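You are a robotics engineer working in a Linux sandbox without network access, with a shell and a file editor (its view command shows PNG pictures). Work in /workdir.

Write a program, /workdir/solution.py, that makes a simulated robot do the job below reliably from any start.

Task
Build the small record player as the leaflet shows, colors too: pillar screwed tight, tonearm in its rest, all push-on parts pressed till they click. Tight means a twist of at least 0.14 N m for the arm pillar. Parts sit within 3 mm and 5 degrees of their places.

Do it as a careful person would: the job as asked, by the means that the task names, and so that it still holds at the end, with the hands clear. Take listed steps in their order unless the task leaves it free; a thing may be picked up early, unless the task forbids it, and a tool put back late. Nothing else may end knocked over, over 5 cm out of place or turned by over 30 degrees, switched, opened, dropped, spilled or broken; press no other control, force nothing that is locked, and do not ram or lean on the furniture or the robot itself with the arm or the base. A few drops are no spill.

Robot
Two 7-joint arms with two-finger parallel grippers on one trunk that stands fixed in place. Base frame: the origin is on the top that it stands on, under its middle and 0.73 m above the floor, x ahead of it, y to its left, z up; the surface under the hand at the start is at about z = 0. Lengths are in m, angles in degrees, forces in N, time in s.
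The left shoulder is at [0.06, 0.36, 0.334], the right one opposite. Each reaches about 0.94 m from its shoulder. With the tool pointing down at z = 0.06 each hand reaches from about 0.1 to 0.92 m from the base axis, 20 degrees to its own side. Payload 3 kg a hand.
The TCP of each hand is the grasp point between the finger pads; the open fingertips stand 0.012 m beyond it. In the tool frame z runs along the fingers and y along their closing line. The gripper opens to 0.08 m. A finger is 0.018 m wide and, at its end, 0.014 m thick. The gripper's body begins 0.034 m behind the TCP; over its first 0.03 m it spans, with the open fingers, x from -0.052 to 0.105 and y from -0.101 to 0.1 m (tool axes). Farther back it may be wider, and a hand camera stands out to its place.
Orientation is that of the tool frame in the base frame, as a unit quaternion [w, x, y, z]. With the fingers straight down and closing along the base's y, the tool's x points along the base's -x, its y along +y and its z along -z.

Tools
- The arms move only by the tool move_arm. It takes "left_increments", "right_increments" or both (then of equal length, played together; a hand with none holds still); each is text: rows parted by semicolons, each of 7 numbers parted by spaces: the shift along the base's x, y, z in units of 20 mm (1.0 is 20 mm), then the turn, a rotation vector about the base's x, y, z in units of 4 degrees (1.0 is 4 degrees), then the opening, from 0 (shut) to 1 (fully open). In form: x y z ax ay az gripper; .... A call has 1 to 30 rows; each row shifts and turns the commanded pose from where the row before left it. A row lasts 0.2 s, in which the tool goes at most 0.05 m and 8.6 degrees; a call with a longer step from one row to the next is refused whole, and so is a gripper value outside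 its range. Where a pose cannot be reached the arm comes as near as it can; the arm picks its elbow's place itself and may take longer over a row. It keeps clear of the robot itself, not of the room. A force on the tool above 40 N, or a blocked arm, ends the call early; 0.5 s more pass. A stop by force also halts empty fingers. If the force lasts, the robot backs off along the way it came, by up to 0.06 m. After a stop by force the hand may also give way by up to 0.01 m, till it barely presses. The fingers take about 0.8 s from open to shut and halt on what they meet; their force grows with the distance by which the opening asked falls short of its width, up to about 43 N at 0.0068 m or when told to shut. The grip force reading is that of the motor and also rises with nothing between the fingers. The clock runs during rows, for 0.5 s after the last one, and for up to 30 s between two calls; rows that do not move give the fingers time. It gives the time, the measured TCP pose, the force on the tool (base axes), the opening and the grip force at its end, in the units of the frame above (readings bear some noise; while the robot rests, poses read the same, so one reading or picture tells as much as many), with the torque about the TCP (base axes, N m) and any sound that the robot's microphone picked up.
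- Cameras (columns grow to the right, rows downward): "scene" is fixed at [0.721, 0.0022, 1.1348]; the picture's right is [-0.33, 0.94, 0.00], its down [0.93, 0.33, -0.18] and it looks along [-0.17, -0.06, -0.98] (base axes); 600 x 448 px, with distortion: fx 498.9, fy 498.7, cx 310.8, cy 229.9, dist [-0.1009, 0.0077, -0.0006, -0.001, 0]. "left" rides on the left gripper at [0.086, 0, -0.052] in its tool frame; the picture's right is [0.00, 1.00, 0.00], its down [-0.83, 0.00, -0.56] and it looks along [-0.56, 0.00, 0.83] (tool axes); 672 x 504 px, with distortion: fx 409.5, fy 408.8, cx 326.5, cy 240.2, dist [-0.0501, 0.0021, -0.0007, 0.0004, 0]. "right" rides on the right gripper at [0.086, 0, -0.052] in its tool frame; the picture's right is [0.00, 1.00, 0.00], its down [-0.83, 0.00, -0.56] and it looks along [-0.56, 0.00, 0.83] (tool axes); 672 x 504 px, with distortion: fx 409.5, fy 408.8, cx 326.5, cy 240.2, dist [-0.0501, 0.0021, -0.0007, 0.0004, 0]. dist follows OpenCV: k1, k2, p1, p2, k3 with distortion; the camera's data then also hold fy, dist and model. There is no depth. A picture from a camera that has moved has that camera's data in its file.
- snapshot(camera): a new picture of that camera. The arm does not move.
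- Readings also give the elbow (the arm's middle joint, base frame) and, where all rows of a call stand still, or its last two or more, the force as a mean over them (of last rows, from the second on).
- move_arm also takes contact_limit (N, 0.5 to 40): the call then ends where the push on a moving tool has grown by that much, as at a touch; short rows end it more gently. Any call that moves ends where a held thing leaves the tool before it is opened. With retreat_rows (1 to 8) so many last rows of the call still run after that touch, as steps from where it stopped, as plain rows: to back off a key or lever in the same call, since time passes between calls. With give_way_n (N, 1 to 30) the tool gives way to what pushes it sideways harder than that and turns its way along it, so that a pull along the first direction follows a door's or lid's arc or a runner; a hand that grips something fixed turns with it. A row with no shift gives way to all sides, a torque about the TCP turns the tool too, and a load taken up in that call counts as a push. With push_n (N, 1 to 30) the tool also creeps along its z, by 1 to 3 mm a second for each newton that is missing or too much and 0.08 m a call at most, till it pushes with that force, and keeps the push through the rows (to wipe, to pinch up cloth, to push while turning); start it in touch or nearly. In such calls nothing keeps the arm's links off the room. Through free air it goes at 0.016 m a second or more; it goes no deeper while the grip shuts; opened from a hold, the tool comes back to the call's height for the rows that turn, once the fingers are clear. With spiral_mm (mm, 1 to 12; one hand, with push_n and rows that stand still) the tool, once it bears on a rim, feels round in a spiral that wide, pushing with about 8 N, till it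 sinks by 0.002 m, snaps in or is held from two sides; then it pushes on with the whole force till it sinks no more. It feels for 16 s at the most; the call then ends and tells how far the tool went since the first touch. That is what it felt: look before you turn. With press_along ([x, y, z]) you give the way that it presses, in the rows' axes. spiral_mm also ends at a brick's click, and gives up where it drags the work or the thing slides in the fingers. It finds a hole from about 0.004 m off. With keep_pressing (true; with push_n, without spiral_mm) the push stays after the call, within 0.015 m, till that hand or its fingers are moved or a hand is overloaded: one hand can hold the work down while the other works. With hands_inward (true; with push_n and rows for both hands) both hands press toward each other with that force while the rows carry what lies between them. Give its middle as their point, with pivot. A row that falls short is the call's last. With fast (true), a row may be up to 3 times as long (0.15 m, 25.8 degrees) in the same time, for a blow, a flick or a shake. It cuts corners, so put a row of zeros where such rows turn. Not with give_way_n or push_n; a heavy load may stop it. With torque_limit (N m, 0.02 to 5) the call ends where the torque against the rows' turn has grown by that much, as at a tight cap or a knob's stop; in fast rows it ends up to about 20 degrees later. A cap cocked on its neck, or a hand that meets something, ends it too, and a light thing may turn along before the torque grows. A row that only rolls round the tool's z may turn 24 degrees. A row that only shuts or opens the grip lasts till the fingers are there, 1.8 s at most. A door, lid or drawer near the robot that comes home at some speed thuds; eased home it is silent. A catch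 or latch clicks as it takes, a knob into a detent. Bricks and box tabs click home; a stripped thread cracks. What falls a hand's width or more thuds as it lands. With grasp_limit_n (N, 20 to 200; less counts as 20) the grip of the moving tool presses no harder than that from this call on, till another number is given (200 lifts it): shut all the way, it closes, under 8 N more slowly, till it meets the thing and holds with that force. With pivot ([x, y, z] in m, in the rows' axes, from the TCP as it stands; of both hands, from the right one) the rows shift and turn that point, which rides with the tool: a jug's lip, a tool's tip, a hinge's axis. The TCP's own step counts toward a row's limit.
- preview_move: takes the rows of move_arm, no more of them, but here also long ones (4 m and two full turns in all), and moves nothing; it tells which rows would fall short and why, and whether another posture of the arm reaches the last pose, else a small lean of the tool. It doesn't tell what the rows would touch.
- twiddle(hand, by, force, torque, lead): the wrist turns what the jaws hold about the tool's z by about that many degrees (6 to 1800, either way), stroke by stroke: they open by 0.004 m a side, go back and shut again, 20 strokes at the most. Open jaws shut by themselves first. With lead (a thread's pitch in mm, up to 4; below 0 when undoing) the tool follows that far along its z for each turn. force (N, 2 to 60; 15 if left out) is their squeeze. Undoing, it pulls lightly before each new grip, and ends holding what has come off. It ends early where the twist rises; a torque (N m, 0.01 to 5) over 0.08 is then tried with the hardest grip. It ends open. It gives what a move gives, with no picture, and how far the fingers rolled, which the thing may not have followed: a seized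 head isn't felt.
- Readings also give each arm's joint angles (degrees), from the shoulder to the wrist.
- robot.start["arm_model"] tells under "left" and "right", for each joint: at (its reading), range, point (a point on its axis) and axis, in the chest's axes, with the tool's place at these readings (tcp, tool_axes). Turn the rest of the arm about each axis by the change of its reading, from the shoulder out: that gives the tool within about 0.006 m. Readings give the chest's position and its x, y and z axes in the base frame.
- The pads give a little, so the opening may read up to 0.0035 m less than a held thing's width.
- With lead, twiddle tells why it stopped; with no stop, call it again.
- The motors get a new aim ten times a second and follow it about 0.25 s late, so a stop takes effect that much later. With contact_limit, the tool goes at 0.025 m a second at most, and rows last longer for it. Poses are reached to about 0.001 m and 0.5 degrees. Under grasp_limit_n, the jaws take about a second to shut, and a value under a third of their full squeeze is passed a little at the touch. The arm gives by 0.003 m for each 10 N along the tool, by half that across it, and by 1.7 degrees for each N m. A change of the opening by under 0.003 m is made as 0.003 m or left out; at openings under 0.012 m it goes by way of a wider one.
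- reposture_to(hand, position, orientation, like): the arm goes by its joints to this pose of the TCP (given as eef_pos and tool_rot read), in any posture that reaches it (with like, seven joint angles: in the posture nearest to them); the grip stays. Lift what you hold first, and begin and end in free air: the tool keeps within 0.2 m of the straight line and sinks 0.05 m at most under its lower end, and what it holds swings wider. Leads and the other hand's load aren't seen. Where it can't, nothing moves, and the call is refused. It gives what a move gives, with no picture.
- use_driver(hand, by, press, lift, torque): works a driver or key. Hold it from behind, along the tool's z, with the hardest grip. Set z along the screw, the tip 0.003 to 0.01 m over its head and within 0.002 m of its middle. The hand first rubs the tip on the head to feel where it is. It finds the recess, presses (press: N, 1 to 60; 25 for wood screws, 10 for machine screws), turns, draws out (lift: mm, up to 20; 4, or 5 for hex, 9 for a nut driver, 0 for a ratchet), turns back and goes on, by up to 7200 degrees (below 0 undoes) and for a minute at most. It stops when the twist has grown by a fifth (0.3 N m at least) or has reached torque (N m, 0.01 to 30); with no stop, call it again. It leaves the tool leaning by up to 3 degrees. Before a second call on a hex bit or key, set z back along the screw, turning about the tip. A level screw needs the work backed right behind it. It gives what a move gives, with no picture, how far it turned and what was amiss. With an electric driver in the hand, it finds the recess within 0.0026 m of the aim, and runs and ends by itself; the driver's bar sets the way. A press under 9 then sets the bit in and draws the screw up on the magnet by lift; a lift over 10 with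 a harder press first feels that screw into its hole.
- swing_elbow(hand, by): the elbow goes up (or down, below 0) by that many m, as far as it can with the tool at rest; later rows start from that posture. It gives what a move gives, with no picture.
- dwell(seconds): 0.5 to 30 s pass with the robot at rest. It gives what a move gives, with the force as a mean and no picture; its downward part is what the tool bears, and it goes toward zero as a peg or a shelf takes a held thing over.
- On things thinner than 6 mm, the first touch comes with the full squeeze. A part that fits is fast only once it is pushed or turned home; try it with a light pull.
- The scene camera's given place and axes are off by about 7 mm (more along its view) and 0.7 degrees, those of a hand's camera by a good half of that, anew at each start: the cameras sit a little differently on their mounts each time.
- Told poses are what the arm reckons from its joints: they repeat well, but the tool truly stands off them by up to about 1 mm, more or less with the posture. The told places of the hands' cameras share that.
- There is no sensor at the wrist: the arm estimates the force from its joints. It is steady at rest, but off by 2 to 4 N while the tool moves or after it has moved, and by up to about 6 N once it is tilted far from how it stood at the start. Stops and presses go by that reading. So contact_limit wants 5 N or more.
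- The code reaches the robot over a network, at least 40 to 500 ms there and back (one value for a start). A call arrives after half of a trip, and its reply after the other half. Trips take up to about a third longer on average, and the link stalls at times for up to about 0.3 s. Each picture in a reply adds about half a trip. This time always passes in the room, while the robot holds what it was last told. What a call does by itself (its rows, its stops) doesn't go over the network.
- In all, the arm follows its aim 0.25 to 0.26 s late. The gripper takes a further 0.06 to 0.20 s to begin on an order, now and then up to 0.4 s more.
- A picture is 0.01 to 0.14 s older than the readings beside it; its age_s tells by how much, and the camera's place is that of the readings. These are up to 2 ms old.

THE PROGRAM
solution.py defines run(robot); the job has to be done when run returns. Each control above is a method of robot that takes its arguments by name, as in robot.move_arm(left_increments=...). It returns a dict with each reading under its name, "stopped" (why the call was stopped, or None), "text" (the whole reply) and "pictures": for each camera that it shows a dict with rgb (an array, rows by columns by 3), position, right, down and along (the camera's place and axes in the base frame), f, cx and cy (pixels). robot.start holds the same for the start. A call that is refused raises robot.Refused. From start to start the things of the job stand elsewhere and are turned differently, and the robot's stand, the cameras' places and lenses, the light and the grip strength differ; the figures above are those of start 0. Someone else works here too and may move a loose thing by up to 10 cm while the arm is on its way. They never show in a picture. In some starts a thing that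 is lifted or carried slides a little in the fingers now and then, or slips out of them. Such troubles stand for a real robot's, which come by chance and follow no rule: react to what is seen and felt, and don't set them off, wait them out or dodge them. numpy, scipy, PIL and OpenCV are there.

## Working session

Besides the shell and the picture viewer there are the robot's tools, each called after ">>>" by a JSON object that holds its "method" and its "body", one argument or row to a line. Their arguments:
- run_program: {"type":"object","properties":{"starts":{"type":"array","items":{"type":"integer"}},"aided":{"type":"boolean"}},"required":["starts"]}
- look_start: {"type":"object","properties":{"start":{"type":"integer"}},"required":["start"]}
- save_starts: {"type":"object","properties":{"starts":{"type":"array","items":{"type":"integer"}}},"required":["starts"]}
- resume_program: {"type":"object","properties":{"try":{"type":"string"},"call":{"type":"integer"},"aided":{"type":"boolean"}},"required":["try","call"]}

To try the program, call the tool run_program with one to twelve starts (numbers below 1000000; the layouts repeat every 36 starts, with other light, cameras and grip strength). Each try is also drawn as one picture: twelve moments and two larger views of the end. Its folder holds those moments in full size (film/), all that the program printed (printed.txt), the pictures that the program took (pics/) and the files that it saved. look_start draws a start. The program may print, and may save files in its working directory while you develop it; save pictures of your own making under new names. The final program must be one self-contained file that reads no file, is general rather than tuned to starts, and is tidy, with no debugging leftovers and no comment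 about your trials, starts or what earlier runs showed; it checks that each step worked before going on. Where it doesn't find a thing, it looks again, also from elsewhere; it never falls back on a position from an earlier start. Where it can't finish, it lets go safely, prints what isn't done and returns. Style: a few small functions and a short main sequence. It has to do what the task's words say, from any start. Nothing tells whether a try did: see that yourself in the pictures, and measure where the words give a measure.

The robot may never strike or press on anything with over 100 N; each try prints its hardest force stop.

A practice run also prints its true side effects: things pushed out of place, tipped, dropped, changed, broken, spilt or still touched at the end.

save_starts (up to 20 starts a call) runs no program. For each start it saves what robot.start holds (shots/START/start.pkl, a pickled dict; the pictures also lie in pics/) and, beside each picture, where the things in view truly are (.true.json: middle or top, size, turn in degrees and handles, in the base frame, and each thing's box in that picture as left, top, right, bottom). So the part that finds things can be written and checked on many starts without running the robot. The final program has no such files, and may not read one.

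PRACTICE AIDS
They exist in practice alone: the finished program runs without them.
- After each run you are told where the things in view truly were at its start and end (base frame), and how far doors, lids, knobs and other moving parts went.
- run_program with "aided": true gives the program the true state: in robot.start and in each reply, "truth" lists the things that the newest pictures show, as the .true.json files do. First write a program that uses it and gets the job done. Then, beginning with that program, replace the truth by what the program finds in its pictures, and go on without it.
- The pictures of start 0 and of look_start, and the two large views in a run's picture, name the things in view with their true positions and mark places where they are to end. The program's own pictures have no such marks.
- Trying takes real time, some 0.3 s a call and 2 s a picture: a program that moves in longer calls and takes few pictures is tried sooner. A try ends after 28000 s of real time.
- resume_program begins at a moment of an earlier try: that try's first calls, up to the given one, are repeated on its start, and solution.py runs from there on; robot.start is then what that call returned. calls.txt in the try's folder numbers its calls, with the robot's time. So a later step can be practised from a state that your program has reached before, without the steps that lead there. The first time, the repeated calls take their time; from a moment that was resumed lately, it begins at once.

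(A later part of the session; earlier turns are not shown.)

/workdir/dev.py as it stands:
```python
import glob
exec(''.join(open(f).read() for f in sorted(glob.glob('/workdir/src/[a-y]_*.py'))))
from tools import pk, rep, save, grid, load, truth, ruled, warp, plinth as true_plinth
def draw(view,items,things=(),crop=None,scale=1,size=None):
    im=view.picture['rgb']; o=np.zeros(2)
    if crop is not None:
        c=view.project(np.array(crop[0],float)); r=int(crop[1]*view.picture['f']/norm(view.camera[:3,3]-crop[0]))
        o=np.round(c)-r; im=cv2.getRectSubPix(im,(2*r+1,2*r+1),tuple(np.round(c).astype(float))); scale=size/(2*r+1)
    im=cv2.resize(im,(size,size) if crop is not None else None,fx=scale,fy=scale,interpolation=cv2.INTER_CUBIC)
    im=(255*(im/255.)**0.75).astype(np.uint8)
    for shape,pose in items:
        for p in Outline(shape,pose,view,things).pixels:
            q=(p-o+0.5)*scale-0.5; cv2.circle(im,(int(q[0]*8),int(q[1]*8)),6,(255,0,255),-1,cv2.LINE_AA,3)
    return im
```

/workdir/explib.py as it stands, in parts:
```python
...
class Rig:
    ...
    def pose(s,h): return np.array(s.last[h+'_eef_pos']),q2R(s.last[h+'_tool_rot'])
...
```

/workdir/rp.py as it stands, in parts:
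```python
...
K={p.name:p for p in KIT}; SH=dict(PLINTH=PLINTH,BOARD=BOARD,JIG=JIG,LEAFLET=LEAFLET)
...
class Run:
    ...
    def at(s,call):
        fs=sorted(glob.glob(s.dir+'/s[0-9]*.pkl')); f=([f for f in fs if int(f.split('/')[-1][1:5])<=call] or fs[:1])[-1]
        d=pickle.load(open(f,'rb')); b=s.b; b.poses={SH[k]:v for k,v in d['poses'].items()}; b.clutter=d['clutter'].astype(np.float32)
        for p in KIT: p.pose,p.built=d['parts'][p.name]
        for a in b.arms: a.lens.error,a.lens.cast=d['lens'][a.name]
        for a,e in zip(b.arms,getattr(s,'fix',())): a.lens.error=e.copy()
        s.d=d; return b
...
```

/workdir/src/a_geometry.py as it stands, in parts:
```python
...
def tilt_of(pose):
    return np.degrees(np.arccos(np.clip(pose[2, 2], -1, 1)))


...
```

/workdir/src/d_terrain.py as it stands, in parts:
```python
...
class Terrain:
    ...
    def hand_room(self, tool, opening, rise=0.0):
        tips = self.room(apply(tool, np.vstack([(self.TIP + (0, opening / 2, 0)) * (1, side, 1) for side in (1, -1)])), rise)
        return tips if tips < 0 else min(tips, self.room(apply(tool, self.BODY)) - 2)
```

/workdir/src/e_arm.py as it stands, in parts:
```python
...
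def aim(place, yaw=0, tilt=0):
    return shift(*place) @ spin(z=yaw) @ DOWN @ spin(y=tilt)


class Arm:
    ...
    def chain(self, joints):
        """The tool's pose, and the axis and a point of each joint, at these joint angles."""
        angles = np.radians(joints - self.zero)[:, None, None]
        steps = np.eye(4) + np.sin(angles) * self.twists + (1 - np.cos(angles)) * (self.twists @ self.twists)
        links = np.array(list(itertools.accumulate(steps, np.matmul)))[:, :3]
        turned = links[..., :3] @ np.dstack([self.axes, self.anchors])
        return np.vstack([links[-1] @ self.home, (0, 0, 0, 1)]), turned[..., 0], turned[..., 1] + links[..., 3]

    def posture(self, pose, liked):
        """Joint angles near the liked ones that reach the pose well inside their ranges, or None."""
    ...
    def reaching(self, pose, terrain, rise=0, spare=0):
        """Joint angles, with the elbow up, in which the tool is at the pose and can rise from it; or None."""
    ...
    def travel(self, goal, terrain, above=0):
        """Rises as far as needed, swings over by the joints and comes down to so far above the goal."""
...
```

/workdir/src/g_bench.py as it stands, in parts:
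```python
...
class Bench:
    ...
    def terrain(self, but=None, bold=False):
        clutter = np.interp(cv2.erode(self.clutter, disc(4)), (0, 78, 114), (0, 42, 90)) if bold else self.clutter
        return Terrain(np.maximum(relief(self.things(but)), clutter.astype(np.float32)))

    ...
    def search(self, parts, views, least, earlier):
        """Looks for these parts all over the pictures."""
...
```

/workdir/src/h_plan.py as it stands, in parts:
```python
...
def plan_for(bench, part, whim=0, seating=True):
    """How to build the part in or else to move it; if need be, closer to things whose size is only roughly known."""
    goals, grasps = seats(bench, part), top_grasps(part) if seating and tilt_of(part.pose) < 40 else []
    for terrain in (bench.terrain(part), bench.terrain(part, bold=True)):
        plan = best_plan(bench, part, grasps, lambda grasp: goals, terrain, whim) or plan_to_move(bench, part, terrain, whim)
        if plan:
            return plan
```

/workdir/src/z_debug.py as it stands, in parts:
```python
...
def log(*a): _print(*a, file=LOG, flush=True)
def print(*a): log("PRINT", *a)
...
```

```bash
cd /workdir && ls runs/015_start137/ | head -40; cat runs/015_start137/printed.txt | tail; tail -3 runs/015_start137/calls.txt | cut -c1-200; grep -n -B8 -A6 -E "passed its limit|blocked" runs/015_start116/log.txt | cut -c1-300 | sed -E 's/ +/ /g'
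```

```text
calls.txt
film
film.png
log.txt
pics
printed.txt
solution.py
v0003.pkl
v0004.pkl
v0007.pkl
v0009.pkl
v0011.pkl
v0013.pkl
v0015.pkl
v0017.pkl
v0019.pkl
v0021.pkl
v0024.pkl
v0026.pkl
v0028.pkl
v0030.pkl
v0032.pkl
v0034.pkl
v0036.pkl
v0038.pkl
36 71.9 s snapshot
37 75.3 s reposture_to
38 75.6 s snapshot
46- #136 l move p[517. 200.7 58.7] w13.3 F[-0.1 0.3 0.3] Tz0.06 
47-seen_in_hand v137 change [-2.7 -0. 1.8][0. 0.9 0. ] fit 1.21 TRUE d[-0.5 1.3 -0.1] t0 y136.0 (0s)
48-seen_in_hand v141 change [-0.1 -0. -0.2][ 0. -0.9 -0. ] fit 1.07 TRUE d[0.2 3.9 1.5] t0 y129.0 (0s)
49-slide 0.17 (0s)
50-refit 1 [ 0.2 -1.2 0. ][ 0. -0. -0.1]
51-insert to [462.5 -51.4 58.8]
52- #143 l move {'contact_limit': 7} p[462.2 -51.3 60. ] w13.3 F[-2.8 1.4 3.3] Tz0.04 
53- #144 l move {'contact_limit': 16} p[462.3 -51.3 60. ] w13.3 F[-2.7 1.6 4.7] Tz-0.01 stopped in row 9 (left hand): the force on the tool changed by as much as was asked; the commanded pose now lies on the row's line, as far along as the tool got
54: #145 l move {'contact_limit': 26} p[462.6 -52. 57.8] w13.7 F[-4.8 2.2 5.3] Tz-0.06 stopped in row 15 (left hand): the force on the tool passed its limit at 111 N (the readings are from after the stop); the commanded pose is now the measured one
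55: #146 l move {'contact_limit': 35} p[462.4 -51.7 57.6] w13.5 F[-4. 3.5 14.1] Tz-0.02 stopped in row 1 (left hand): the force on the tool passed its limit at 59 N (the readings are from after the stop); the commanded pose is now the measured one
56-inserted: off [-0.1 -0.3 -1.2] clicks 0 False
57-tour [152, 154, 157, 159] (0s)
58-refit 4 [ 0.1 0.3 -0. ][-0. -0. 0.1]
59-seat_error fit 1.27 [0.2 0.7 0.6][1.7 0.2 1.4] TRUE d[0.1 1.4 0.7] t0 y119.0 (1s)
60- #163 l move {'contact_limit': 7} p[462.8 -51.7 76.6] w0.0 F[-0.9 -0.7 2.6] Tz-0.17 stopped in row 9 (left hand): the force on the tool changed by as much as was asked; the commanded pose now lies on the row's line, as far along as the tool got
61- #164 l move {'contact_limit': 16} p[463. -52. 76.6] w0.0 F[ 0.4 -1.9 2.1] Tz-0.16 stopped in row 9 (left hand): the force on the tool changed by as much as was asked; the commanded pose now lies on the row's line, as far along as the tool got
```

```bash
cd /workdir && W=230 ./lg 015_start116 pulley | tail -22; for s in 109 132; do echo "--- $s"; grep -B9 -A5 -E "passed its limit" runs/015_start$s/log.txt | grep -v ^tour | sed -E 's/; the commanded pose.*//; s/ +/ /g; s/the force on the tool changed by as much as was asked/CONTACT/' | cut -c1-220; done
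```

```text
 #118 l move {'cl': 7} p[511.3 209.7 60.6] w13.0 F[0.4 -0.4 -0.3] Tz0.15 row 7: CONTACT
locate fit 1.28 [517. 200.5 45.1] t0 y-39 TRUE d[-1. 0.5 -0.1] t0 y136.0
plan_for left FINAL lean 0>0 room 22,8 worth 7.5 grasp [0. 0. 13.9] goal [462.5 -50.5 45.3] t0 y-45
 #135 l move {'cl': 9} p[517. 200.7 58.7] w29.2 F[-0.3 0.4 0.3] Tz0.05 
 #136 l move p[517. 200.7 58.7] w13.3 F[-0.1 0.3 0.3] Tz0.06 
seen_in_hand v137 change [-2.7 -0. 1.8][0. 0.9 0.] fit 1.21 TRUE d[-0.5 1.3 -0.1] t0 y136.0
seen_in_hand v141 change [-0.1 -0. -0.2][0. -0.9 -0.] fit 1.07 TRUE d[0.2 3.9 1.5] t0 y129.0
slide 0.17
refit 1 [0.2 -1.2 0.][0. -0. -0.1]
insert to [462.5 -51.4 58.8]
 #143 l move {'cl': 7} p[462.2 -51.3 60.] w13.3 F[-2.8 1.4 3.3] Tz0.04 
 #144 l move {'cl': 16} p[462.3 -51.3 60.] w13.3 F[-2.7 1.6 4.7] Tz-0.01 row 9: CONTACT
 #145 l move {'cl': 26} p[462.6 -52. 57.8] w13.7 F[-4.8 2.2 5.3] Tz-0.06 row 15: the force on the tool passed its limit at 111 N (the readings are from after the stop)
 #146 l move {'cl': 35} p[462.4 -51.7 57.6] w13.5 F[-4. 3.5 14.1] Tz-0.02 row 1: the force on the tool passed its limit at 59 N (the readings are from after the stop)
inserted: off [-0.1 -0.3 -1.2] clicks 0 False
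refit 4 [0.1 0.3 -0.][-0. -0. 0.1]
seat_error fit 1.27 [0.2 0.7 0.6][1.7 0.2 1.4] TRUE d[0.1 1.4 0.7] t0 y119.0
 #163 l move {'cl': 7} p[462.8 -51.7 76.6] w0.0 F[-0.9 -0.7 2.6] Tz-0.17 row 9: CONTACT
 #164 l move {'cl': 16} p[463. -52. 76.6] w0.0 F[0.4 -1.9 2.1] Tz-0.16 row 9: CONTACT
 #165 l move {'cl': 26} p[462.8 -52. 75.5] w0.0 F[0. -0.7 2.6] Tz0.02 heard: snap / row 15: CONTACT
refit 4 [0.1 0.1 -0.][-0. -0. 0.]
seat_error fit 1.30 [0. 0.4 -0.4][1.1 -0.1 1.4] TRUE d[-1. 0.4 -0.3] t0 y119.0
--- 109
 #141 r move {'contact_limit': 9} p[516.5 51.1 57.8] w29.3 F[0.4 1. 2. ] Tz-0.12 
 #142 r move p[515.5 50.3 57.8] w13.2 F[0.6 1.3 1.3] Tz-0.08 
seen_in_hand v143 change [-2.9 -0. 0.5][0. 0.9 0. ] fit 0.94 TRUE d[ 0.3 -0.5 0.6] t0 y82.0 (0s)
seen_in_hand v147 change [ 0.4 -0. -0.1][0. 0.6 0. ] fit 1.15 TRUE d[-1.7 -2.3 1.4] t0 y88.0 (0s)
slide 0.08 (0s)
refit 1 [0.2 0.2 0. ][-0. 0. 0.]
insert to [ 461.7 -201. 58.6]
 #149 r move {'contact_limit': 7} p[ 462.1 -201.3 58.8] w13.2 F[-0.2 -0.1 1.2] Tz-0.04 
 #150 r move {'contact_limit': 16} p[ 462.2 -201.2 59. ] w13.2 F[-0.3 -0.9 1.4] Tz-0.05 stopped in row 9 (right hand): CONTACT
 #151 r move {'contact_limit': 26} p[ 461.9 -201.2 57.7] w13.2 F[0.5 0.8 1.5] Tz-0.10 heard: snap / stopped in row 11 (right hand): the force on the tool passed its limit at 40 N (the readings are from after the stop)
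inserted: off [ 0.2 -0.2 -0.9] clicks 1 True
refit 4 [-0.1 -0.3 -0. ][ 0. 0. -0.]
seat_error fit 1.26 [ 0.1 0.1 -0.4][ 0.5 -0.5 2.6] TRUE d[ 0.2 -0.3 -0.1] t0 y88.0 (1s)
==== idler wheel #162 wall 769
--- 132
plan_for right FINAL lean 0>0 room 6,8 worth 2.2 grasp [ 0. 0. 14.9] goal [504.2 -21.3 44.9] t0 y-60 (1s)
 #174 r move {'contact_limit': 9} p[710. -92. 24.3] w54.6 F[ 0.7 -0.1 0. ] Tz0.12 
 #175 r move p[710.1 -92.1 24.5] w40.7 F[0.7 0. 0. ] Tz0.12 
seen_in_hand v176 change [-1.8 0. 0.4][-0.1 0.4 0. ] fit 0.85 TRUE d[ 0.1 -1.3 0.5] t0 y99.0 (0s)
seen_in_hand v180 change [ 0.4 0. -0.1][ 0.1 -1.4 0. ] fit 1.37 TRUE d[-1.4 0.9 1.1] t0 y41.0 (0s)
slide 0.30 (0s)
refit 1 [ 0.2 0.3 -0. ][0. 0. 0.1]
insert to [504.7 -21.3 60.5]
 #182 r move {'contact_limit': 7} p[505.3 -20.9 75.5] w40.7 F[ 0. -0.3 0.2] Tz0.03 stopped in row 8 (right hand): CONTACT
 #183 r move {'push_n': 10, 'spiral_mm': 4, 'press_along': [0, 0, -1]} p[504.3 -21.5 60.4] w40.7 F[-0.8 -0.9 1.8] Tz-0.11 the right tool went since the first touch: [-0.0007, -0.0008, -0.0148] / stopped in row 9 (right h
inserted: off [-0.4 -0.2 -0.1] clicks 0 False
refit 4 [-0.3 -0.3 0. ][ 0. -0. -0.1]
seat_error fit 1.45 [ 0.2 0.2 -0. ][ 0.2 0.1 -0.4] TRUE d[ 0.8 -0.7 0.6] t0 y41.0 (1s)
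==== idler cap #196 wall 866
```

```bash
cd /workdir && cat > st.py <<'E'
import re,sys,glob,collections
R=collections.defaultdict(list)
for d in sorted(glob.glob('runs/%s_start*'%sys.argv[1])):
    part=None; grasp=''; txt=''
    for l in open(d+'/log.txt'):
        if l.startswith('===='):
            if part: R[part].append(txt)
            part=l[5:].split(' #')[0]; txt=''; ins=False; goal=None
        m=re.search(r'FINAL.*grasp \[(.*?)\]',l)
        if m: grasp=m.group(1).split()[2]
        m=re.match(r'insert to \[(.*?)\]',l)
        if m: goal=float(m.group(1).split()[2]); txt+='g%s '%grasp; ins=True; continue
        if part and goal is not None:
            m=re.search(r"#\d+ \w (move|twid) (\{.*?\}) p\[(.*?)\]",l)
            if m:
                o=eval(m.group(2)); z=float(m.group(3).split()[2])-goal
                txt+=('T' if 'lead' in o else 'S' if 'spiral_mm' in o else '%d'%o.get('contact_limit',0))+(':%.1f'%z if ins else '')+('!' if 'snap' in l else '')+('STOP' if 'passed its' in l else '')+' '
            if l.startswith('inserted'): ins=False; txt+='| '
    if part: R[part].append(txt)
for k,v in R.items():
    if len(sys.argv)<3 or re.search(sys.argv[2],k): print(k); [print('   ',t) for t in v]
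E
python st.py 015
```

```text
bearing bush
    g28.9 7:0.5 | 
    g28.9 7:-0.6 | 
    g28.9 7:0.7 | 
    g28.9 7:-0.3 | 
    g24.4 7:-0.8 | 
    g27.4 7:0.7 | 
    g28.9 7:28.6 S:-9.4 | 
    g28.9 7:0.2 | 
    g24.4 7:0.4 | 
    g27.4 7:0.8 | 
    g27.4 7:0.3 | 
motor pulley
    g15.4 7:0.8 16:-0.4! | 
    g13.9 7:0.2 16:0.4 26:-0.9!STOP | 
    g13.9 7:0.8 16:0.8 26:-1.0! | 
    g13.9 7:1.8 16:1.7 26:-1.3! | 
    g13.9 7:1.2 16:1.2 26:-1.0STOP 35:-1.2STOP | 7 16 26! 
    g13.9 7:0.9 16:1.0 26:-0.5! | 
    g13.9 7:2.8 16:2.8 26:1.4! | 
    g13.9 7:1.0 16:0.8 26:-0.3! | 
    g13.9 7:1.0 16:-0.6! | 
    g13.9 7:1.3 16:1.1 26:-0.9! | 
    g13.9 7:0.9 16:1.1 26:-0.7 35:-1.4 | 7 16 26 35 7 16 26 35 
idler wheel
    g14.9 7:0.4 | 
    g14.9 7:0.7 | 
    g14.9 7:-0.2 | 
    g14.9 7:5.5 S:-0.5 | 
    g14.9 7:13.6 S:-0.1 | 
    g14.9 7:0.2 | 
    g14.9 7:0.9 | 
    g14.9 7:0.1 | 
    g14.9 7:15.0 S:-0.1STOP | 
    g14.9 7:0.3 | 
    g14.9 7:0.3 | 
idler cap
    g13.9 7:1.4 16:1.7 26:0.3! | 
    g13.9 7:1.5 16:0.1! | 
    g15.4 7:1.4 16:1.5 26:0.0! | 
    g16.9 7:1.7 16:1.7 26:0.5! | 
    g15.4 7:0.6 16:-0.5! | 
    g13.9 7:1.4 16:0.1! | 
    g13.9 7:1.7 16:1.7 26:0.4! | 
    g15.4 7:1.4 16:1.3 26:0.2! | 
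    g13.9 7:1.4 16:-0.1! | 
    g16.9 7:1.4 16:1.3 26:-0.1! | 
    g16.9 7:0.6 16:0.7 26:-0.8! | 
platter
    g36.9 7:1.6 | 
    g39.9 7:12.3 S:-0.6 | 
    g39.9 7:1.3 | 
    g36.9 7:0.9 | 
    g39.9 7:23.9 S:-0.9 | 
    g36.9 7:0.2 | 
    g36.9 7:-0.4 | 
    g36.9 7:0.9 | 
    g39.9 7:-0.3 | 
    g36.9 7:0.0 | 
    g39.9 7:-0.3 | 
record weight
    g15.4 7:-0.2 | 
    g13.9 7:0.1 | 
    g15.4 7:-0.6 | 
    g13.9 7:-0.3 | 
    g13.9 7:0.1 | 
    g13.9 7:-0.4 | 
    g13.9 7:-0.8 | 
    g13.9 7:0.6 | 
    g15.4 7:0.8 | 
    g13.9 7:0.8 | 
    g15.4 7:-0.7 | 
arm rest
    g53.4 7:0.8 16:-0.2! | 
    g53.4 7:11.4 S:0.6 16:-0.4! | 
    g53.4 7:1.0 16:0.8 26:-0.5! | 
    g53.4 7:0.6 16:0.5 26:-0.9! | 
    g53.4 7:9.7 S:0.7 16:0.5 26:-0.9! | 
    g53.4 7:1.1 16:0.0! | 
    g53.4 7:1.0 16:0.9 26:-0.1! | 
    g53.4 7:9.5 S:-0.6! | 
    g53.4 7:1.0 16:1.1 26:-0.5! | 
    g53.4 7:1.0 16:-0.6! | 
    g51.9 7:0.8 16:1.1 26:-0.4! | 
arm pillar
    g25.9 7:4.9 T:1.4 T:1.0 | 
    g25.9 7:4.1 T:0.2 T:-0.2 | 
    g25.9 7:4.9 T:1.5 | 
    g25.9 7:4.7 T:0.8 T:0.3 | 
    g25.9 7:4.6 T:1.1 | 
    g25.9 7:7.2 T:2.2 T:1.8 | 
    g25.9 7:4.7 T:1.8 | 
    g25.9 7:4.9 T:0.1 | 
    g25.9 7:4.6 T:1.9 | 
    g25.9 7:4.4 T:0.2 | 
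    g25.9 7:4.7 T:-0.6 T:-1.3 | 
tonearm
    g13.9 7:-0.2 | 
    g13.9 7:0.2 | 
    g13.9 7:21.9 S:-1.0 | 
    g18.4 7:0.0 | 
    g21.4 7:-0.3 | 
    g13.9 7:0.0 | 
    g13.9 7:-0.3 | 
    g16.9 7:0.8 | 
    g15.4 7:22.1 S:-0.6 | 
    
    g13.9 7:-0.4 | 
counterweight
    g13.9 7:0.1 | 
    g13.9 7:0.7 | 
    g15.4 7:0.3 | 
    g13.9 7:-0.1 | 
    g13.9 7:0.5 | 
    g13.9 7:0.4 | 
    g16.9 7:-0.2 | 
    g13.9 7:0.0 | 
    g13.9 7:0.7 | 
    g13.9 7:0.2 | 
pivot cap
    g15.4 7:0.0 16:-0.1 26:-1.5! | 
    g15.4 7:0.4 16:-1.5! | 
    g15.4 7:0.5 16:-0.3 26:-2.7! | 
    g15.4 7:1.7 16:-0.4 26:-1.7! | 
    g15.4 7:6.3 S:0.4 16:0.4 26:-0.9! | 
    g15.4 7:-0.2 16:-0.4 26:-1.6! | 
    g15.4 7:0.5 16:-0.9! | 
    g15.4 7:1.1 16:0.3 26:-0.8! | 
    g16.9 7:0.8 16:0.4 26:-0.7! | 
    g15.4 7:0.1 16:-1.3! | 
speaker
    g27.9 7:-0.4 | 
    g27.9 7:0.4 | 
    g27.9 7:0.0 | 
    g27.9 7:0.6 | 
    g27.9 7:0.0 | 
    g27.9 7:0.6 | 
    g27.9 7:1.0 | 
    g27.9 7:0.1 | 
    g27.9 7:11.3 S:-1.1 | 
    g27.9 7:1.0 | 
    g27.9 7:0.4 | 
orange knob
    g13.9 7:10.8 S:0.7 16:0.7 26:-0.7! | 
    g13.9 7:11.1 S:0.9 16:-0.5! | 
    g15.4 7:1.0 16:1.0 26:-0.9! | 
    g15.4 7:0.4 16:0.5 26:-1.0! | 
    g15.4 7:0.5 16:0.3 26:0.1 35:-2.0! | 
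    g13.9 7:0.9 16:0.9 26:-0.1! | 
    g18.4 7:0.6 16:0.3 26:-0.8! | 
    g13.9 7:1.0 16:1.0 26:-0.2! | 
    g15.4 7:0.8 16:0.8 26:-0.9! | 
    g13.9 7:9.8 S:0.7 16:0.7 26:-0.3! | 
    g13.9 7:0.8 16:0.8 26:-0.6! | 
white knob
    g15.4 7:0.8 16:0.7 26:-0.5! | 
    g13.9 7:0.7 16:0.7 26:-0.3! | 
    g15.4 7:0.8 16:0.8 26:-1.0! | 
    g13.9 7:10.1 S:1.2 16:1.1 26:-0.5! | 
    g15.4 7:10.7 S:0.8 16:0.7 26:-0.4! | 
    g15.4 7:0.6 16:-0.6! | 
    g13.9 7:1.0 16:0.9 26:-0.4! | 
    g15.4 7:0.9 16:0.9 26:-0.3! | 
    g15.4 7:0.5 16:0.6 26:-1.0! | 
    g13.9 7:1.6 16:1.4 26:0.3! | 
    g13.9 7:0.9 16:0.9 26:-0.1! | 
grille
    g15.4 7:0.7 16:0.7 26:-0.6! | 
    g13.9 7:1.3 16:1.1 26:0.1! | 
    g15.4 7:1.0 16:0.9 26:-0.5! | 
    g15.4 7:0.7 16:0.6 26:-0.5! | 
    g15.4 7:1.3 16:1.4 26:-0.3! | 
    g18.4 7:0.1 16:-0.3 26:-1.1! | 
    g13.9 7:0.7 16:0.6 26:-0.6! | 
    g13.9 7:2.6 16:1.0 26:-0.3! | 
    g15.4 7:0.2 16:0.2 26:-1.1! | 
    g15.4 7:0.4 16:-1.0! | 
    g13.9 7:0.9 16:-0.2! | 
```

```bash
cd /workdir && W=200 ./lg 015_start140 pulley | tail -32
```

```text
 #94 r move {'cl': 7} p[561.4 -260.5 63.5] w12.6 F[3.2 -1.5 7.5] Tz0.21 
locate fit 1.26 [561. -252.1 44.6] t0 y70 TRUE d[0. 0.1 0.4] t0 y-73.0
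plan_for right FINAL lean 0>0 room 22,4 worth 7.5 grasp [0. 0. 13.9] goal [461.8 -200.7 45.2] t0 y75
 #111 r move {'cl': 9} p[560.6 -252.6 58.2] w29.2 F[0.4 -0.5 2.9] Tz0.18 
 #112 r move p[560.6 -252.6 58.2] w12.9 F[0.3 -0.4 2.9] Tz0.14 
seen_in_hand v113 change [-3.3 0. 1.1][0. 0.7 0.] fit 1.11 TRUE d[0.1 0.6 0.5] t0 y-73.0
seen_in_hand v117 change [0.3 0. -0.1][0. -0.5 -0.] fit 1.15 TRUE d[-0.8 -2.9 2.] t0 y-68.0
slide 0.08
refit 1 [0.2 0.2 -0.][-0. 0. 0.]
insert to [461.9 -201. 58.8]
 #119 r move {'cl': 7} p[461.9 -201.2 59.7] w12.9 F[1.2 -0.7 1.5] Tz0.06 row 12: CONTACT
 #120 r move {'cl': 16} p[462.1 -201. 59.9] w12.9 F[1.1 0. 0.6] Tz-0.09 row 9: CONTACT
 #121 r move {'cl': 26} p[462.2 -200.7 58.1] w12.9 F[-3. -1. 13.] Tz-0.01 row 12: CONTACT
 #122 r move {'cl': 35} p[461.5 -200.8 57.4] w12.9 F[0.3 0.1 3.3] Tz-0.03 row 15: CONTACT
inserted: off [-0.4 0.2 -1.4] clicks 0 False
 #123 r move p[461.8 -201.6 57.4] w21.1 F[1.5 0.4 0.6] Tz-0.07 heard: snap
refit 4 [-0.1 -0.3 -0.][0. 0. -0.1]
seat_error fit 1.25 [0.3 0.2 -0.8][0.6 -0.5 2.] TRUE d[0.2 0.7 -0.2] t0 y-63.0
 #135 r move p[462. -200.2 148.4] w0.0 F[0.9 0.1 -1.6] Tz0.11 
 #138 r move {'cl': 7} p[462. -200.5 75.4] w0.0 F[0. -2. 4.] Tz0.09 
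 #139 r move {'cl': 16} p[462.1 -200.4 75.5] w0.0 F[0.7 -1.2 2.5] Tz0.09 row 8: CONTACT
 #140 r move {'cl': 26} p[462.2 -200.4 75.5] w0.0 F[0.9 -1.7 3.2] Tz0.05 row 12: CONTACT
 #141 r move {'cl': 35} p[462.3 -200.4 75.5] w0.0 F[-1.3 -1.5 6.1] Tz-0.13 row 17: CONTACT
refit 4 [0. -0. -0.][0. 0. 0.]
seat_error fit 1.24 [0.2 0.2 -0.9][0.4 -0.7 0.] TRUE d[0.1 0.8 -0.2] t0 y-63.0
 #153 r move p[461.8 -200.2 147.2] w0.0 F[0.5 1. -0.8] Tz0.01 
 #156 r move {'cl': 7} p[461.4 -201. 75.6] w0.0 F[1.3 0.5 1.6] Tz0.19 row 9: CONTACT
 #157 r move {'cl': 16} p[461.5 -201. 75.6] w0.0 F[-0.1 -0.3 3.1] Tz0.00 row 9: CONTACT
 #158 r move {'cl': 26} p[461.5 -200.9 75.6] w0.0 F[-0.3 -0.4 3.2] Tz0.05 row 12: CONTACT
 #159 r move {'cl': 35} p[461.7 -200.7 75.5] w0.0 F[-0.3 0. 4.1] Tz-0.03 row 16: CONTACT
refit 4 [-0.1 0.1 -0.][0. 0. 0.]
seat_error fit 1.24 [0.2 0.2 -0.9][0.5 -0.6 2.] TRUE d[0.2 0.6 -0.2] t0 y-63.0
```

```bash
cd /workdir && W=210 ./lg 015_start118 "bush|pulley" | head -60
```

```text
==== bearing bush #38 wall 233
locate fit 1.41 [530. -363. 1.3] t7 y-3 TRUE d[0.1 -0.4 -0.2] t10 y143.0
plan_for right FINAL lean 7>0 room 6,6 worth 2.0 grasp [0. 0. 28.9] goal [515.8 -21.8 54.] t0 y-0
 #53 r move {'cl': 9} p[529.8 -359. 30.8] w35.6 F[0.3 -0.7 1.6] Tz0.32 
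 #54 r move p[529.8 -359. 30.9] w20.7 F[0.6 -0.5 1.7] Tz0.31 
seen_in_hand v55 change [-1.5 0. 1.3][0.1 0.7 -0.] fit 1.33 TRUE d[0.7 -0.5 -0.5] t10 y143.0
seen_in_hand v59 change [0.4 0. -0.1][-0. 1. 0.] fit 1.46 TRUE d[0.6 -2.5 1.1] t3 y145.0
slide 0.14
refit 1 [-0.1 0.5 -0.][-0. 0. 0.]
insert to [515.7 -21.1 83.8]
 #61 r move {'cl': 7} p[515.7 -21.4 112.4] w20.7 F[0.9 1. -1.] Tz0.08 row 17: CONTACT
 #62 r move {'push_n': 10, 'spiral_mm': 4} p[516.3 -21.9 74.4] w20.7 F[0.7 1.6 -0.8] Tz0.14 went: [0.0001, -0.0008, -0.0002] / row 10: it sank and bears again, or is held from two sides
inserted: off [0.6 -0.8 -9.4] clicks 0 False
refit 4 [0.2 -0.5 -0.][0. -0. -0.]
seat_error fit 1.05 [0.1 -0.1 0.][0.9 -0.1 2.4] TRUE d[0.1 -0.2 0.] t0 y145.0
==== motor pulley #73 wall 410
locate fit 1.26 [675.3 -57.7 15.3] t90 y-79 TRUE d[1.3 -0.6 0.7] t90 y12.0
plan_for right step lean 24>66 room 2,12 worth 3.4 grasp [-10.7 -0. 14.5] goal [596.9 -84.8 45.] t0 y150
 #86 r move {'cl': 9} p[679.3 -71.4 26.] w23.1 F[-1.4 1.9 1.2] Tz0.14 
 #87 r move p[679.3 -71.2 26.3] w12.7 F[-1.4 2.1 2.6] Tz0.16 
seen_in_hand v88 change [-1.7 -0.2 -0.5][0.5 -1.2 1.2] fit 1.35 TRUE d[0.4 -0.9 0.8] t90 y14.0
seen_in_hand v92 change [-0.8 0.1 0.7][-0.3 1.1 -0.6] fit 1.36 TRUE d[0.6 -0.1 1.9] t1 y-41.0
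slide 0.15
 #94 r move {'cl': 7} p[606. -90.2 59.3] w12.7 F[-3.7 3.5 3.3] Tz0.02 
locate fit 1.28 [597.8 -85.3 44.6] t0 y137 TRUE d[0.2 -0.7 0.4] t0 y-41.0
plan_for right FINAL lean 0>0 room 22,4 worth 7.5 grasp [0. 0. 13.9] goal [461.9 -50.3 44.9] t0 y120
 #111 r move {'cl': 9} p[597.5 -85.3 58.3] w29.3 F[-0.7 -0.1 1.9] Tz0.21 
 #112 r move p[597.4 -85.3 58.1] w13.2 F[-0.7 -0.1 1.9] Tz0.21 
seen_in_hand v113 change [-3.3 0. 1.3][-0. -0.9 -0.] fit 1.09 TRUE d[0.1 -0.9 0.6] t0 y-42.0
seen_in_hand v117 change [0.9 0. 1.7][0. 1.6 -0.] fit 1.14 TRUE d[-0.5 -4.1 -0.3] t0 y-59.0
slide 1.77
refit 1 [-0.2 0.5 -0.][-0. 0. 0.1]
insert to [461.9 -49.9 58.5]
 #119 r move {'cl': 7} p[462.5 -49.6 61.3] w13.0 F[0. -0.2 0.6] Tz0.13 row 12: CONTACT
 #120 r move {'cl': 16} p[462.6 -49.7 61.3] w13.0 F[1.2 0.8 0.6] Tz0.14 row 9: CONTACT
 #121 r move {'cl': 26} p[462.2 -49.9 59.9] w13.0 F[0.5 -0.4 0.8] Tz0.17 heard: snap / row 14: CONTACT
inserted: off [0.3 0. 1.4] clicks 1 True
refit 4 [0.1 -0.6 -0.][0. -0. -0.1]
seat_error fit 1.27 [0. 0.5 -0.6][1.5 -0.1 -1.] TRUE d[0.2 0.4 0.1] t0 y-59.0
```

```bash
cd /workdir && W=250 ./lg 015_start118 "idler wheel" | head -60
```

```text
==== idler wheel #132 wall 615
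locate fit 1.57 [665.1 43.4 8.9] t0 y-1 TRUE d[-0.1 -0.4 0.6] t0 y-94.0
plan_for left FINAL lean 0>0 room 22,8 worth 2.2 grasp [0. 0. 14.9] goal [454.3 -21.9 44.9] t0 y-45
PRINT Trying again: the idler wheel has moved
PRINT Trying again: the idler wheel is not where it was
locate fit 1.56 [659.5 84.2 8.8] t0 y-2 TRUE d[-0.5 -0.2 0.7] t0 y-94.0
plan_for left FINAL lean 0>0 room 6,8 worth 2.2 grasp [0. 0. 14.9] goal [454.3 -21.9 44.9] t0 y-15
 #173 l move {'cl': 9} p[659.4 84.3 24.] w55.0 F[1.5 -0.4 0.1] Tz-0.02 
 #174 l move p[659.4 84.2 24.1] w40.5 F[1.4 -0.3 0.2] Tz-0.07 
seen_in_hand v175 change [-0.5 -0. -0.3][0.1 -0.9 0.] fit 1.52 TRUE d[0.4 -0.7 0.7] t0 y-94.0
seen_in_hand v179 change [-0. -0. 0.1][0.1 0.2 0.] fit 1.52 TRUE d[0.7 -0.3 0.1] t1 y-107.0
slide 0.06
refit 1 [0. 0.5 -0.][0. -0. -0.1]
insert to [454.1 -21.3 60.2]
 #181 l move {'cl': 7} p[454. -21.7 61.1] w40.5 F[2.1 -0.9 -0.3] Tz-0.10 
inserted: off [-0.1 -0.4 0.9] clicks 0 False
refit 4 [0.1 -0.3 0.][-0. -0. 0.]
seat_error fit 1.47 [-0. 0.4 -0.1][-0. 0.1 0.4] TRUE d[-0.4 -0.3 0.6] t0 y-107.0
```

```bash
cd /workdir && W=250 ./lg 015_start118 | grep -n -B12 -A32 "58 N" | head -80
```

```text
218-seen_in_hand v618 change [-0.6 0. 0.1][-0.1 -0.1 0.] fit 1.51 TRUE d[-0.4 -0.9 0.7] t0 y143.0
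219-seen_in_hand v622 change [-0.2 0. 0.1][-0.1 -0.2 0.] fit 1.47 TRUE d[0.2 -0.7 0.6] t1 y137.0
220-slide 0.05
221-refit 1 [0. 0.2 -0.][-0. -0. 0.1]
222-insert to [476.2 176.2 59.4]
223- #624 l move {'cl': 7} p[475.8 176.5 60.4] w48.6 F[2.5 -1.5 -0.7] Tz0.01 
224-inserted: off [-0.4 0.3 1.] clicks 0 False
225-refit 4 [0.1 0.1 -0.][-0. 0. -0.1]
226-seat_error fit 1.53 [-0.2 0.5 -0.3][0.1 0. 0.4] TRUE d[-0.3 0.3 0.3] t0 y138.0
227-==== orange knob #637 wall 2400
228-locate fit 1.46 [349.4 317.5 8.4] t0 y4 TRUE d[-0.4 -0.5 0.7] t0 y125.0
229-plan_for right FINAL lean 0>0 room 22,8 worth 8.5 grasp [0. 0. 13.9] goal [571.3 193.6 45.] t0 y-0
230: #648 r repo p[487.7 115.7 87.3] w35.1 F[1.6 0.2 3.7] Tz0.06 stopped: the force on the tool passed its limit at 58 N (the readings are from after the stop)
231:PRINT Trying again: the right arm did not get where it was sent: stopped: the force on the tool passed its limit at 58 N (the readings are from after the stop)
232-locate fit 1.45 [349.2 317.5 8.4] t0 y1 TRUE d[-0.2 -0.5 0.6] t0 y125.0
233-plan_for right FINAL lean 0>0 room 22,8 worth 7.8 grasp [0. 0. 15.4] goal [571.3 193.6 45.] t0 y-30
234- #664 r move {'cl': 9} p[349.3 317.9 27.3] w38.5 F[0.7 -0.5 1.] Tz0.06 row 10: CONTACT
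235- #665 r move p[349.3 317.9 27.2] w22.7 F[0.9 -0.5 0.2] Tz0.06 
236-seen_in_hand v666 change [-2. 0. 0.8][-0. -1. -0.] fit 1.38 TRUE d[0.4 -0.6 0.5] t0 y125.0
237-seen_in_hand v670 change [-2.6 0. 1.4][-0.1 0.7 -0.] fit 1.25 TRUE d[-0.1 -0.8 0.2] t3 y100.0
238-slide 0.45
239- #676 r move {'cl': 7} p[349.3 318.4 28.8] w23.1 F[-1.1 -1.2 3.] Tz0.16 
240-PRINT Trying again: the plinth or the jig is not where it was
241-locate fit 1.41 [349. 319.1 8.5] t0 y2 TRUE d[0. -0.1 0.5] t0 y132.0
242-plan_for right FINAL lean 0>0 room 12,8 worth 7.8 grasp [0. 0. 15.4] goal [571.3 193.6 45.] t0 y30
243- #694 r move {'cl': 9} p[348.5 318.9 24.3] w38.1 F[0.2 -0.6 1.1] Tz0.23 
244- #695 r move p[348.5 318.9 24.3] w23.1 F[0.3 -0.6 1.1] Tz0.23 
245-seen_in_hand v696 change [-2.4 0. 0.9][0. 0.5 0.] fit 1.23 TRUE d[0.4 -0.1 0.6] t0 y132.0
246-seen_in_hand v700 change [-0.6 0. 0.3][-0. -0.7 -0.] fit 1.11 TRUE d[-1.3 -1.9 1.5] t0 y160.0
247-slide 0.09
248- #706 r move {'cl': 7} p[347.9 318.8 24.4] w23.1 F[0.3 -0.2 2.] Tz0.32 
249-PRINT Trying again: the plinth or the jig is not where it was
250-fitted_plinth 0.06 [513.8 49.1 46.2] t0 y-2
251-fitted_plinth 0.92 [508.4 114.1 44.9] t0 y-18
252-survey #749 plinth [508.4 114.1 44.9] t0 y-18 missing [] weak [] (16s)
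253-locate fit 1.44 [348.7 319.2 8.5] t0 y5 TRUE d[-0.7 -0.2 0.5] t0 y132.0
254-plan_for left step lean 24>24 room 12,22 worth 6.5 grasp [-1.1 -2.6 22.2] goal [496. 350.2 9.1] t0 y23 (10s)
255- #762 l move {'cl': 9} p[347.4 316.3 30.8] w39.6 F[0.6 1.1 0.] Tz0.07 
256- #763 l move p[347.4 316.3 30.8] w23.0 F[0.5 1. 0.] Tz0.06 
257-seen_in_hand v764 change [-0. 0.1 0.6][-0.3 0.6 -0.1] fit 1.49 TRUE d[-0.7 -1. 0.7] t0 y132.0
258-seen_in_hand v768 change [-0.5 -0.1 0.2][0.6 -0.3 0.3] fit 1.26 TRUE d[-0.4 -1.5 1.6] t0 y150.0
259-slide 0.11
260- #770 l move {'cl': 7} p[496.2 347.1 31.7] w23.0 F[1.7 0.4 0.5] Tz0.06 
261-locate fit 1.39 [496.1 350. 8.4] t0 y18 TRUE d[-0.1 0. 0.6] t0 y151.0
262-plan_for left FINAL lean 0>0 room 12,8 worth 6.2 grasp [0. 0. 18.4] goal [605.6 232.5 45.] t0 y12
263- #786 l move {'cl': 9} p[496.6 350.1 27.3] w38.8 F[0.8 0.9 0.5] Tz0.11 
```

```bash
cd /workdir && sed -n 636,650p runs/015_start118/calls.txt | cut -c1-200; ls runs/015_start118 | grep -v "^v0" | tail -32 | tr '\n' ' '; cat rp.py; W=250 ./lg 015_start118 | sed -n 228,229p; grep -A3 "==== orange" runs/015_start118/log.txt | cut -c1-150
```

```text
636 1287.0 s move_arm
637 1287.1 s snapshot
638 1295.0 s reposture_to
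639 1295.2 s snapshot
640 1298.2 s reposture_to
641 1298.4 s snapshot
642 1301.5 s reposture_to
643 1301.6 s snapshot
644 1304.7 s reposture_to
645 1304.8 s snapshot
646 1309.8 s reposture_to
647 1311.2 s move_arm
648 1314.8 s reposture_to
649 1316.3 s move_arm
650 1317.7 s move_arm
log.txt pics printed.txt s0038_survey.pkl s0048_plan.pkl s0081_plan.pkl s0106_plan.pkl s0142_plan.pkl s0168_plan.pkl s0204_plan.pkl s0242_plan.pkl s0275_plan.pkl s0312_plan.pkl s0336_plan.pkl s0361_plan.pkl s0395_plan.pkl s0420_plan.pkl s0454_plan.pkl s0486_plan.pkl s0537_survey.pkl s0545_plan.pkl s0578_plan.pkl s0611_plan.pkl s0645_plan.pkl s0659_plan.pkl s0689_plan.pkl s0749_survey.pkl s0757_plan.pkl s0781_plan.pkl s0818_plan.pkl s0854_plan.pkl solution.py """replay helpers for runs with the debug layer"""
from dev import *
import pickle,glob,sys,time
np.set_printoptions(suppress=True,precision=2,linewidth=190)
K={p.name:p for p in KIT}; SH=dict(PLINTH=PLINTH,BOARD=BOARD,JIG=JIG,LEAFLET=LEAFLET)
class Rob:
    Refused=RuntimeError
class Run:
    def __init__(s,name):
        s.dir=glob.glob('/workdir/runs/%s*'%name)[0]; s.start=int(s.dir.split('start')[-1])
        r=Rob(); r.start=load(s.start%36); s.b=Bench(r); s.at(0)
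    def at(s,call):
        fs=sorted(glob.glob(s.dir+'/s[0-9]*.pkl')); f=([f for f in fs if int(f.split('/')[-1][1:5])<=call] or fs[:1])[-1]
        d=pickle.load(open(f,'rb')); b=s.b; b.poses={SH[k]:v for k,v in d['poses'].items()}; b.clutter=d['clutter'].astype(np.float32)
        for p in KIT: p.pose,p.built=d['parts'][p.name]
        for a in b.arms: a.lens.error,a.lens.cast=d['lens'][a.name]
        for a,e in zip(b.arms,getattr(s,'fix',())): a.lens.error=e.copy()
        s.d=d; return b
    def recal(s):
        b=s.at(58); far=s.views(*[n for n in s.numbers() if n<=58]); P=b.poses[PLINTH]
        for w in ((3,2,1.5,1),(1.5,1)): P=refine(PLINTH,P,far,(),(10,10,.3,.01,.01,2),w,[a.lens for a in b.arms])
        s.fix=[a.lens.error.copy() for a in b.arms]
    def view(s,n):
        p=pickle.load(open(s.dir+'/v%04d.pkl'%n,'rb')); p['rgb']=cv2.imdecode(p['rgb'],1)
        v=View(p,s.b.arms[p['hand']=='right'].lens,p['opening']); v.truth=p['truth']; v.number=n; return v
    def views(s,*ns): return [s.view(n) for n in ns]
    def numbers(s): return [int(f[-8:-4]) for f in sorted(glob.glob(s.dir+'/v[0-9]*.pkl'))]
def pz(P): return "None" if P is None else "%s t%.0f y%.0f" % (P[:3, 3], tilt_of(P), np.degrees(np.arctan2(P[1, 0], P[0, 0])))
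def hmap(b,p,c,R=170,s=3,but=True):
    H=np.maximum(relief(b.things(p if but else None)),b.clutter); i,j=cells(np.array(c)); n=R//2
    H=np.pad(H,n)[i:i+2*n,j:j+2*n]; im=cv2.applyColorMap(np.clip(H*2.3,0,255).astype(np.uint8),cv2.COLORMAP_TURBO)[...,::-1]
    im=cv2.resize(im,None,fx=s,fy=s,interpolation=cv2.INTER_NEAREST); cv2.circle(im,(n*s,n*s),4,(255,255,255),1)
    for a in range(10,2*n,15):
        for d in range(10,2*n,15): cv2.putText(im,'%d'%H[a,d],(d*s-8,a*s+4),0,.35,(255,255,255),1)
    return im
def ortho(V,c,z,things=(),R=170,s=3):
    n=R//2; g=np.dstack(np.meshgrid(*[np.arange(2*n*s)*2/s-R]*2,indexing='ij'))+c[:2]; P=np.insert(g,2,z,axis=2)
    return [sample(v.picture['rgb'],v.project(P)) for v in V]
locate fit 1.46 [349.4 317.5 8.4] t0 y4 TRUE d[-0.4 -0.5 0.7] t0 y125.0
plan_for right FINAL lean 0>0 room 22,8 worth 8.5 grasp [0. 0. 13.9] goal [571.3 193.6 45.] t0 y-0
==== orange knob #637 wall 2400
tour [639, 641, 643, 645] (0s)
locate fit 1.46 [349.4 317.5   8.4] t0 y4 TRUE d[-0.4 -0.5  0.7] t0 y125.0 (1s)
plan_for right FINAL lean 0>0 room 22,8 worth 8.5 grasp [ 0.   0.  13.9] goal [571.3 193.6  45. ] t0 y-0 (1s)
```

```bash
cd /workdir && export OMP_NUM_THREADS=1 OPENBLAS_NUM_THREADS=1 && cat > t1.py <<'E'
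from rp import *
np.set_printoptions(precision=0)
R=Run('015_start118'); b=R.at(645); a=b.arms[1]; p=K['orange knob']; ter=b.terrain()
plan=plan_for(b,p); print(plan.arm.name)
a.tool=aim((330,-620,350)); a.joints=a.reaching(a.tool,ter); a.grip=a.opening=39
def swing(pose,joints):
    print('swing',a.joints,joints)
    for j in np.linspace(a.joints,joints,13): 
        t=a.chain(j)[0]; print(t[:3,3],round(180-tilt_of(t)),ter.hand_room(t,39,1))
    raise SystemExit
def move(*P,**k):
    print('move',P[-1][:3,3]); a.joints=a.posture(P[-1],a.joints); a.tool=P[-1]
a.swing=swing; a.move=move
a.travel(p.pose@plan.grasp.tool,ter,35)
E
python t1.py; ls runs/015_start118/film | head -20; grep -c . runs/015_start118/calls.txt
```

```text
right
swing [-44. -32.  -0. 147.  -0.  65. -44.] [  66.   53.    1.   77.   -1.   50. -176.]
[ 330. -620.  350.] 0 22
[ 399. -595.  351.] 0 22
[ 466. -554.  347.] 0 22
[ 529. -496.  338.] 0 22
[ 582. -424.  324.] 0 22
[ 621. -338.  306.] 0 22
[ 644. -241.  283.] 0 22
[ 648. -138.  255.] 0 22
[630. -32. 223.] 0 22
[590.  72. 187.] 0 22
[528. 168. 148.] 0 22
[447. 251. 106.] 0 22
[349. 317.  62.] 0 14
00_0s.png
01_42s.png
02_117s.png
03_189s.png
04_265s.png
05_384s.png
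06_532s.png
07_738s.png
08_1039s.png
09_1295s.png
10_1512s.png
11_1755s.png
882
```

```bash
cd /workdir && grep -h -B2 -A1 REFUSED runs/015_start*/log.txt | sed -E 's/np.float64\(([-0-9]+\.[0-9]{0,3})[0-9]*\)/\1/g; s/ +/ /g' | cut -c1-420 | head -40
```

```text
 #88 r move p[ 657.5 -514.9 23. ] w13.0 F[0.1 1.9 2.1] Tz-0.05 
seen_in_hand v89 change [ 4.9 0.1 -3.8][ 0.4 2.4 -0.1] fit 0.64 TRUE d[ 0.7 -0. 0.7] t161 y-82.0 (0s)
 REFUSED reposture_to {'hand': 'right', 'position': [0.470, -0.262, 0.138], 'like': [-13.392, 20.762, 0.604, 140.199, 73.795, np. it found no way there; nothing moved
seen_in_hand v95 change [-8.4 0. 4.8][ 0.2 -1.4 -0.1] fit 1.18 TRUE d[-0.4 2.3 -6.4] t89 y-175.0 (0s)
--
 #431 l move p[399.8 -60.7 33.9] w4.0 F[-0.4 2.2 5.6] Tz0.21 
seen_in_hand v432 change [ 2.4 0.1 -1.9][-0. 0.7 -0.1] fit 0.48 TRUE d[ 0.3 0.5 -0.8] t92 y106.0 (0s)
 REFUSED reposture_to {'hand': 'left', 'position': [0.591, 0.046, 0.171], 'like': [9.228, 29.455, 5.953, 118.572, 94.153, np.fl it found no way there; nothing moved
seen_in_hand v438 change [ 1.8 0. -0.5][-0. -0.8 -0. ] fit 0.63 TRUE d[ 0. -2.7 -2.8] t2 y92.0 (0s)
--
 #451 l move p[707. 324.5 26.4] w25.4 F[-3.5 0.5 4.6] Tz0.12 
seen_in_hand v452 change [-0.4 -0. 0.1][ 0.1 -2.9 -0.1] fit 1.35 TRUE d[ 0.3 -0.4 0.5] t90 y-100.0 (0s)
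 REFUSED reposture_to {'hand': 'left', 'position': [0.595, 0.134, 0.110], 'like': [15.852, 52.752, 2.720, 71.616, 11.761, np.fl it found no way there; nothing moved
seen_in_hand v458 change [-1.4 0. 0.8][ 0. -0.3 -0. ] fit 1.39 TRUE d[-0.7 -0.6 -1.4] t0 y-15.0 (0s)
--
 #730 l move p[276.4 381.8 17.4] w55.8 F[-1.4 0.7 -0.3] Tz0.19 
seen_in_hand v731 change [-0.8 0. -0.1][-0.1 1.7 0. ] fit 1.06 TRUE d[ 0.1 -0.2 0.5] t0 y147.0 (0s)
 REFUSED reposture_to {'hand': 'left', 'position': [0.495, 0.295, 0.127], 'like': [1.370, 4.909, 5.998, 148.723, 25.080, np.fl it found no way there; nothing moved
seen_in_hand v736 change [-0.1 0. -0.5][-0.1 -1.1 0. ] fit 1.20 TRUE d[0.5 0.1 0.5] t0 y131.0 (0s)
--
 #372 l move p[431.2 180.8 29.7] w4.6 F[-0.2 -1.1 3.2] Tz-0.13 
seen_in_hand v373 change [ 0.6 0.3 -0.6][-0.2 -0.5 -0.6] fit 0.26 TRUE d[-1. -0.5 -0.9] t90 y-43.0 (0s)
 REFUSED reposture_to {'hand': 'left', 'position': [0.641, 0.192, 0.134], 'like': [-5.623, 36.109, 5.412, 110.748, 77.019, np.fl it found no way there; nothing moved
seen_in_hand v379 change [-1. -0.1 0.5][ 0. -0.2 0.1] fit 0.92 TRUE d[-1. -1.3 -1.5] t1 y112.0 (0s)
--
 #473 l move p[543.5 212.8 26.6] w4.4 F[-1. 1.9 0.5] Tz0.02 
seen_in_hand v474 change [-0.4 0.5 -0.4][-0.5 -0. 0.7] fit 1.38 TRUE d[ 0.6 -0. -0.2] t90 y-180.0 (0s)
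 REFUSED reposture_to {'hand': 'left', 'position': [0.594, 0.037, 0.138], 'like': [14.986, 49.597, 5.727, 76.883, 34.222, np.floa it found no way there; nothing moved
seen_in_hand v480 change [-0.5 -0.4 0.8][ 0.5 -0. -0.7] fit 1.40 TRUE d[ 0.1 -1.1 -0.3] t1 y10.0 (0s)
```

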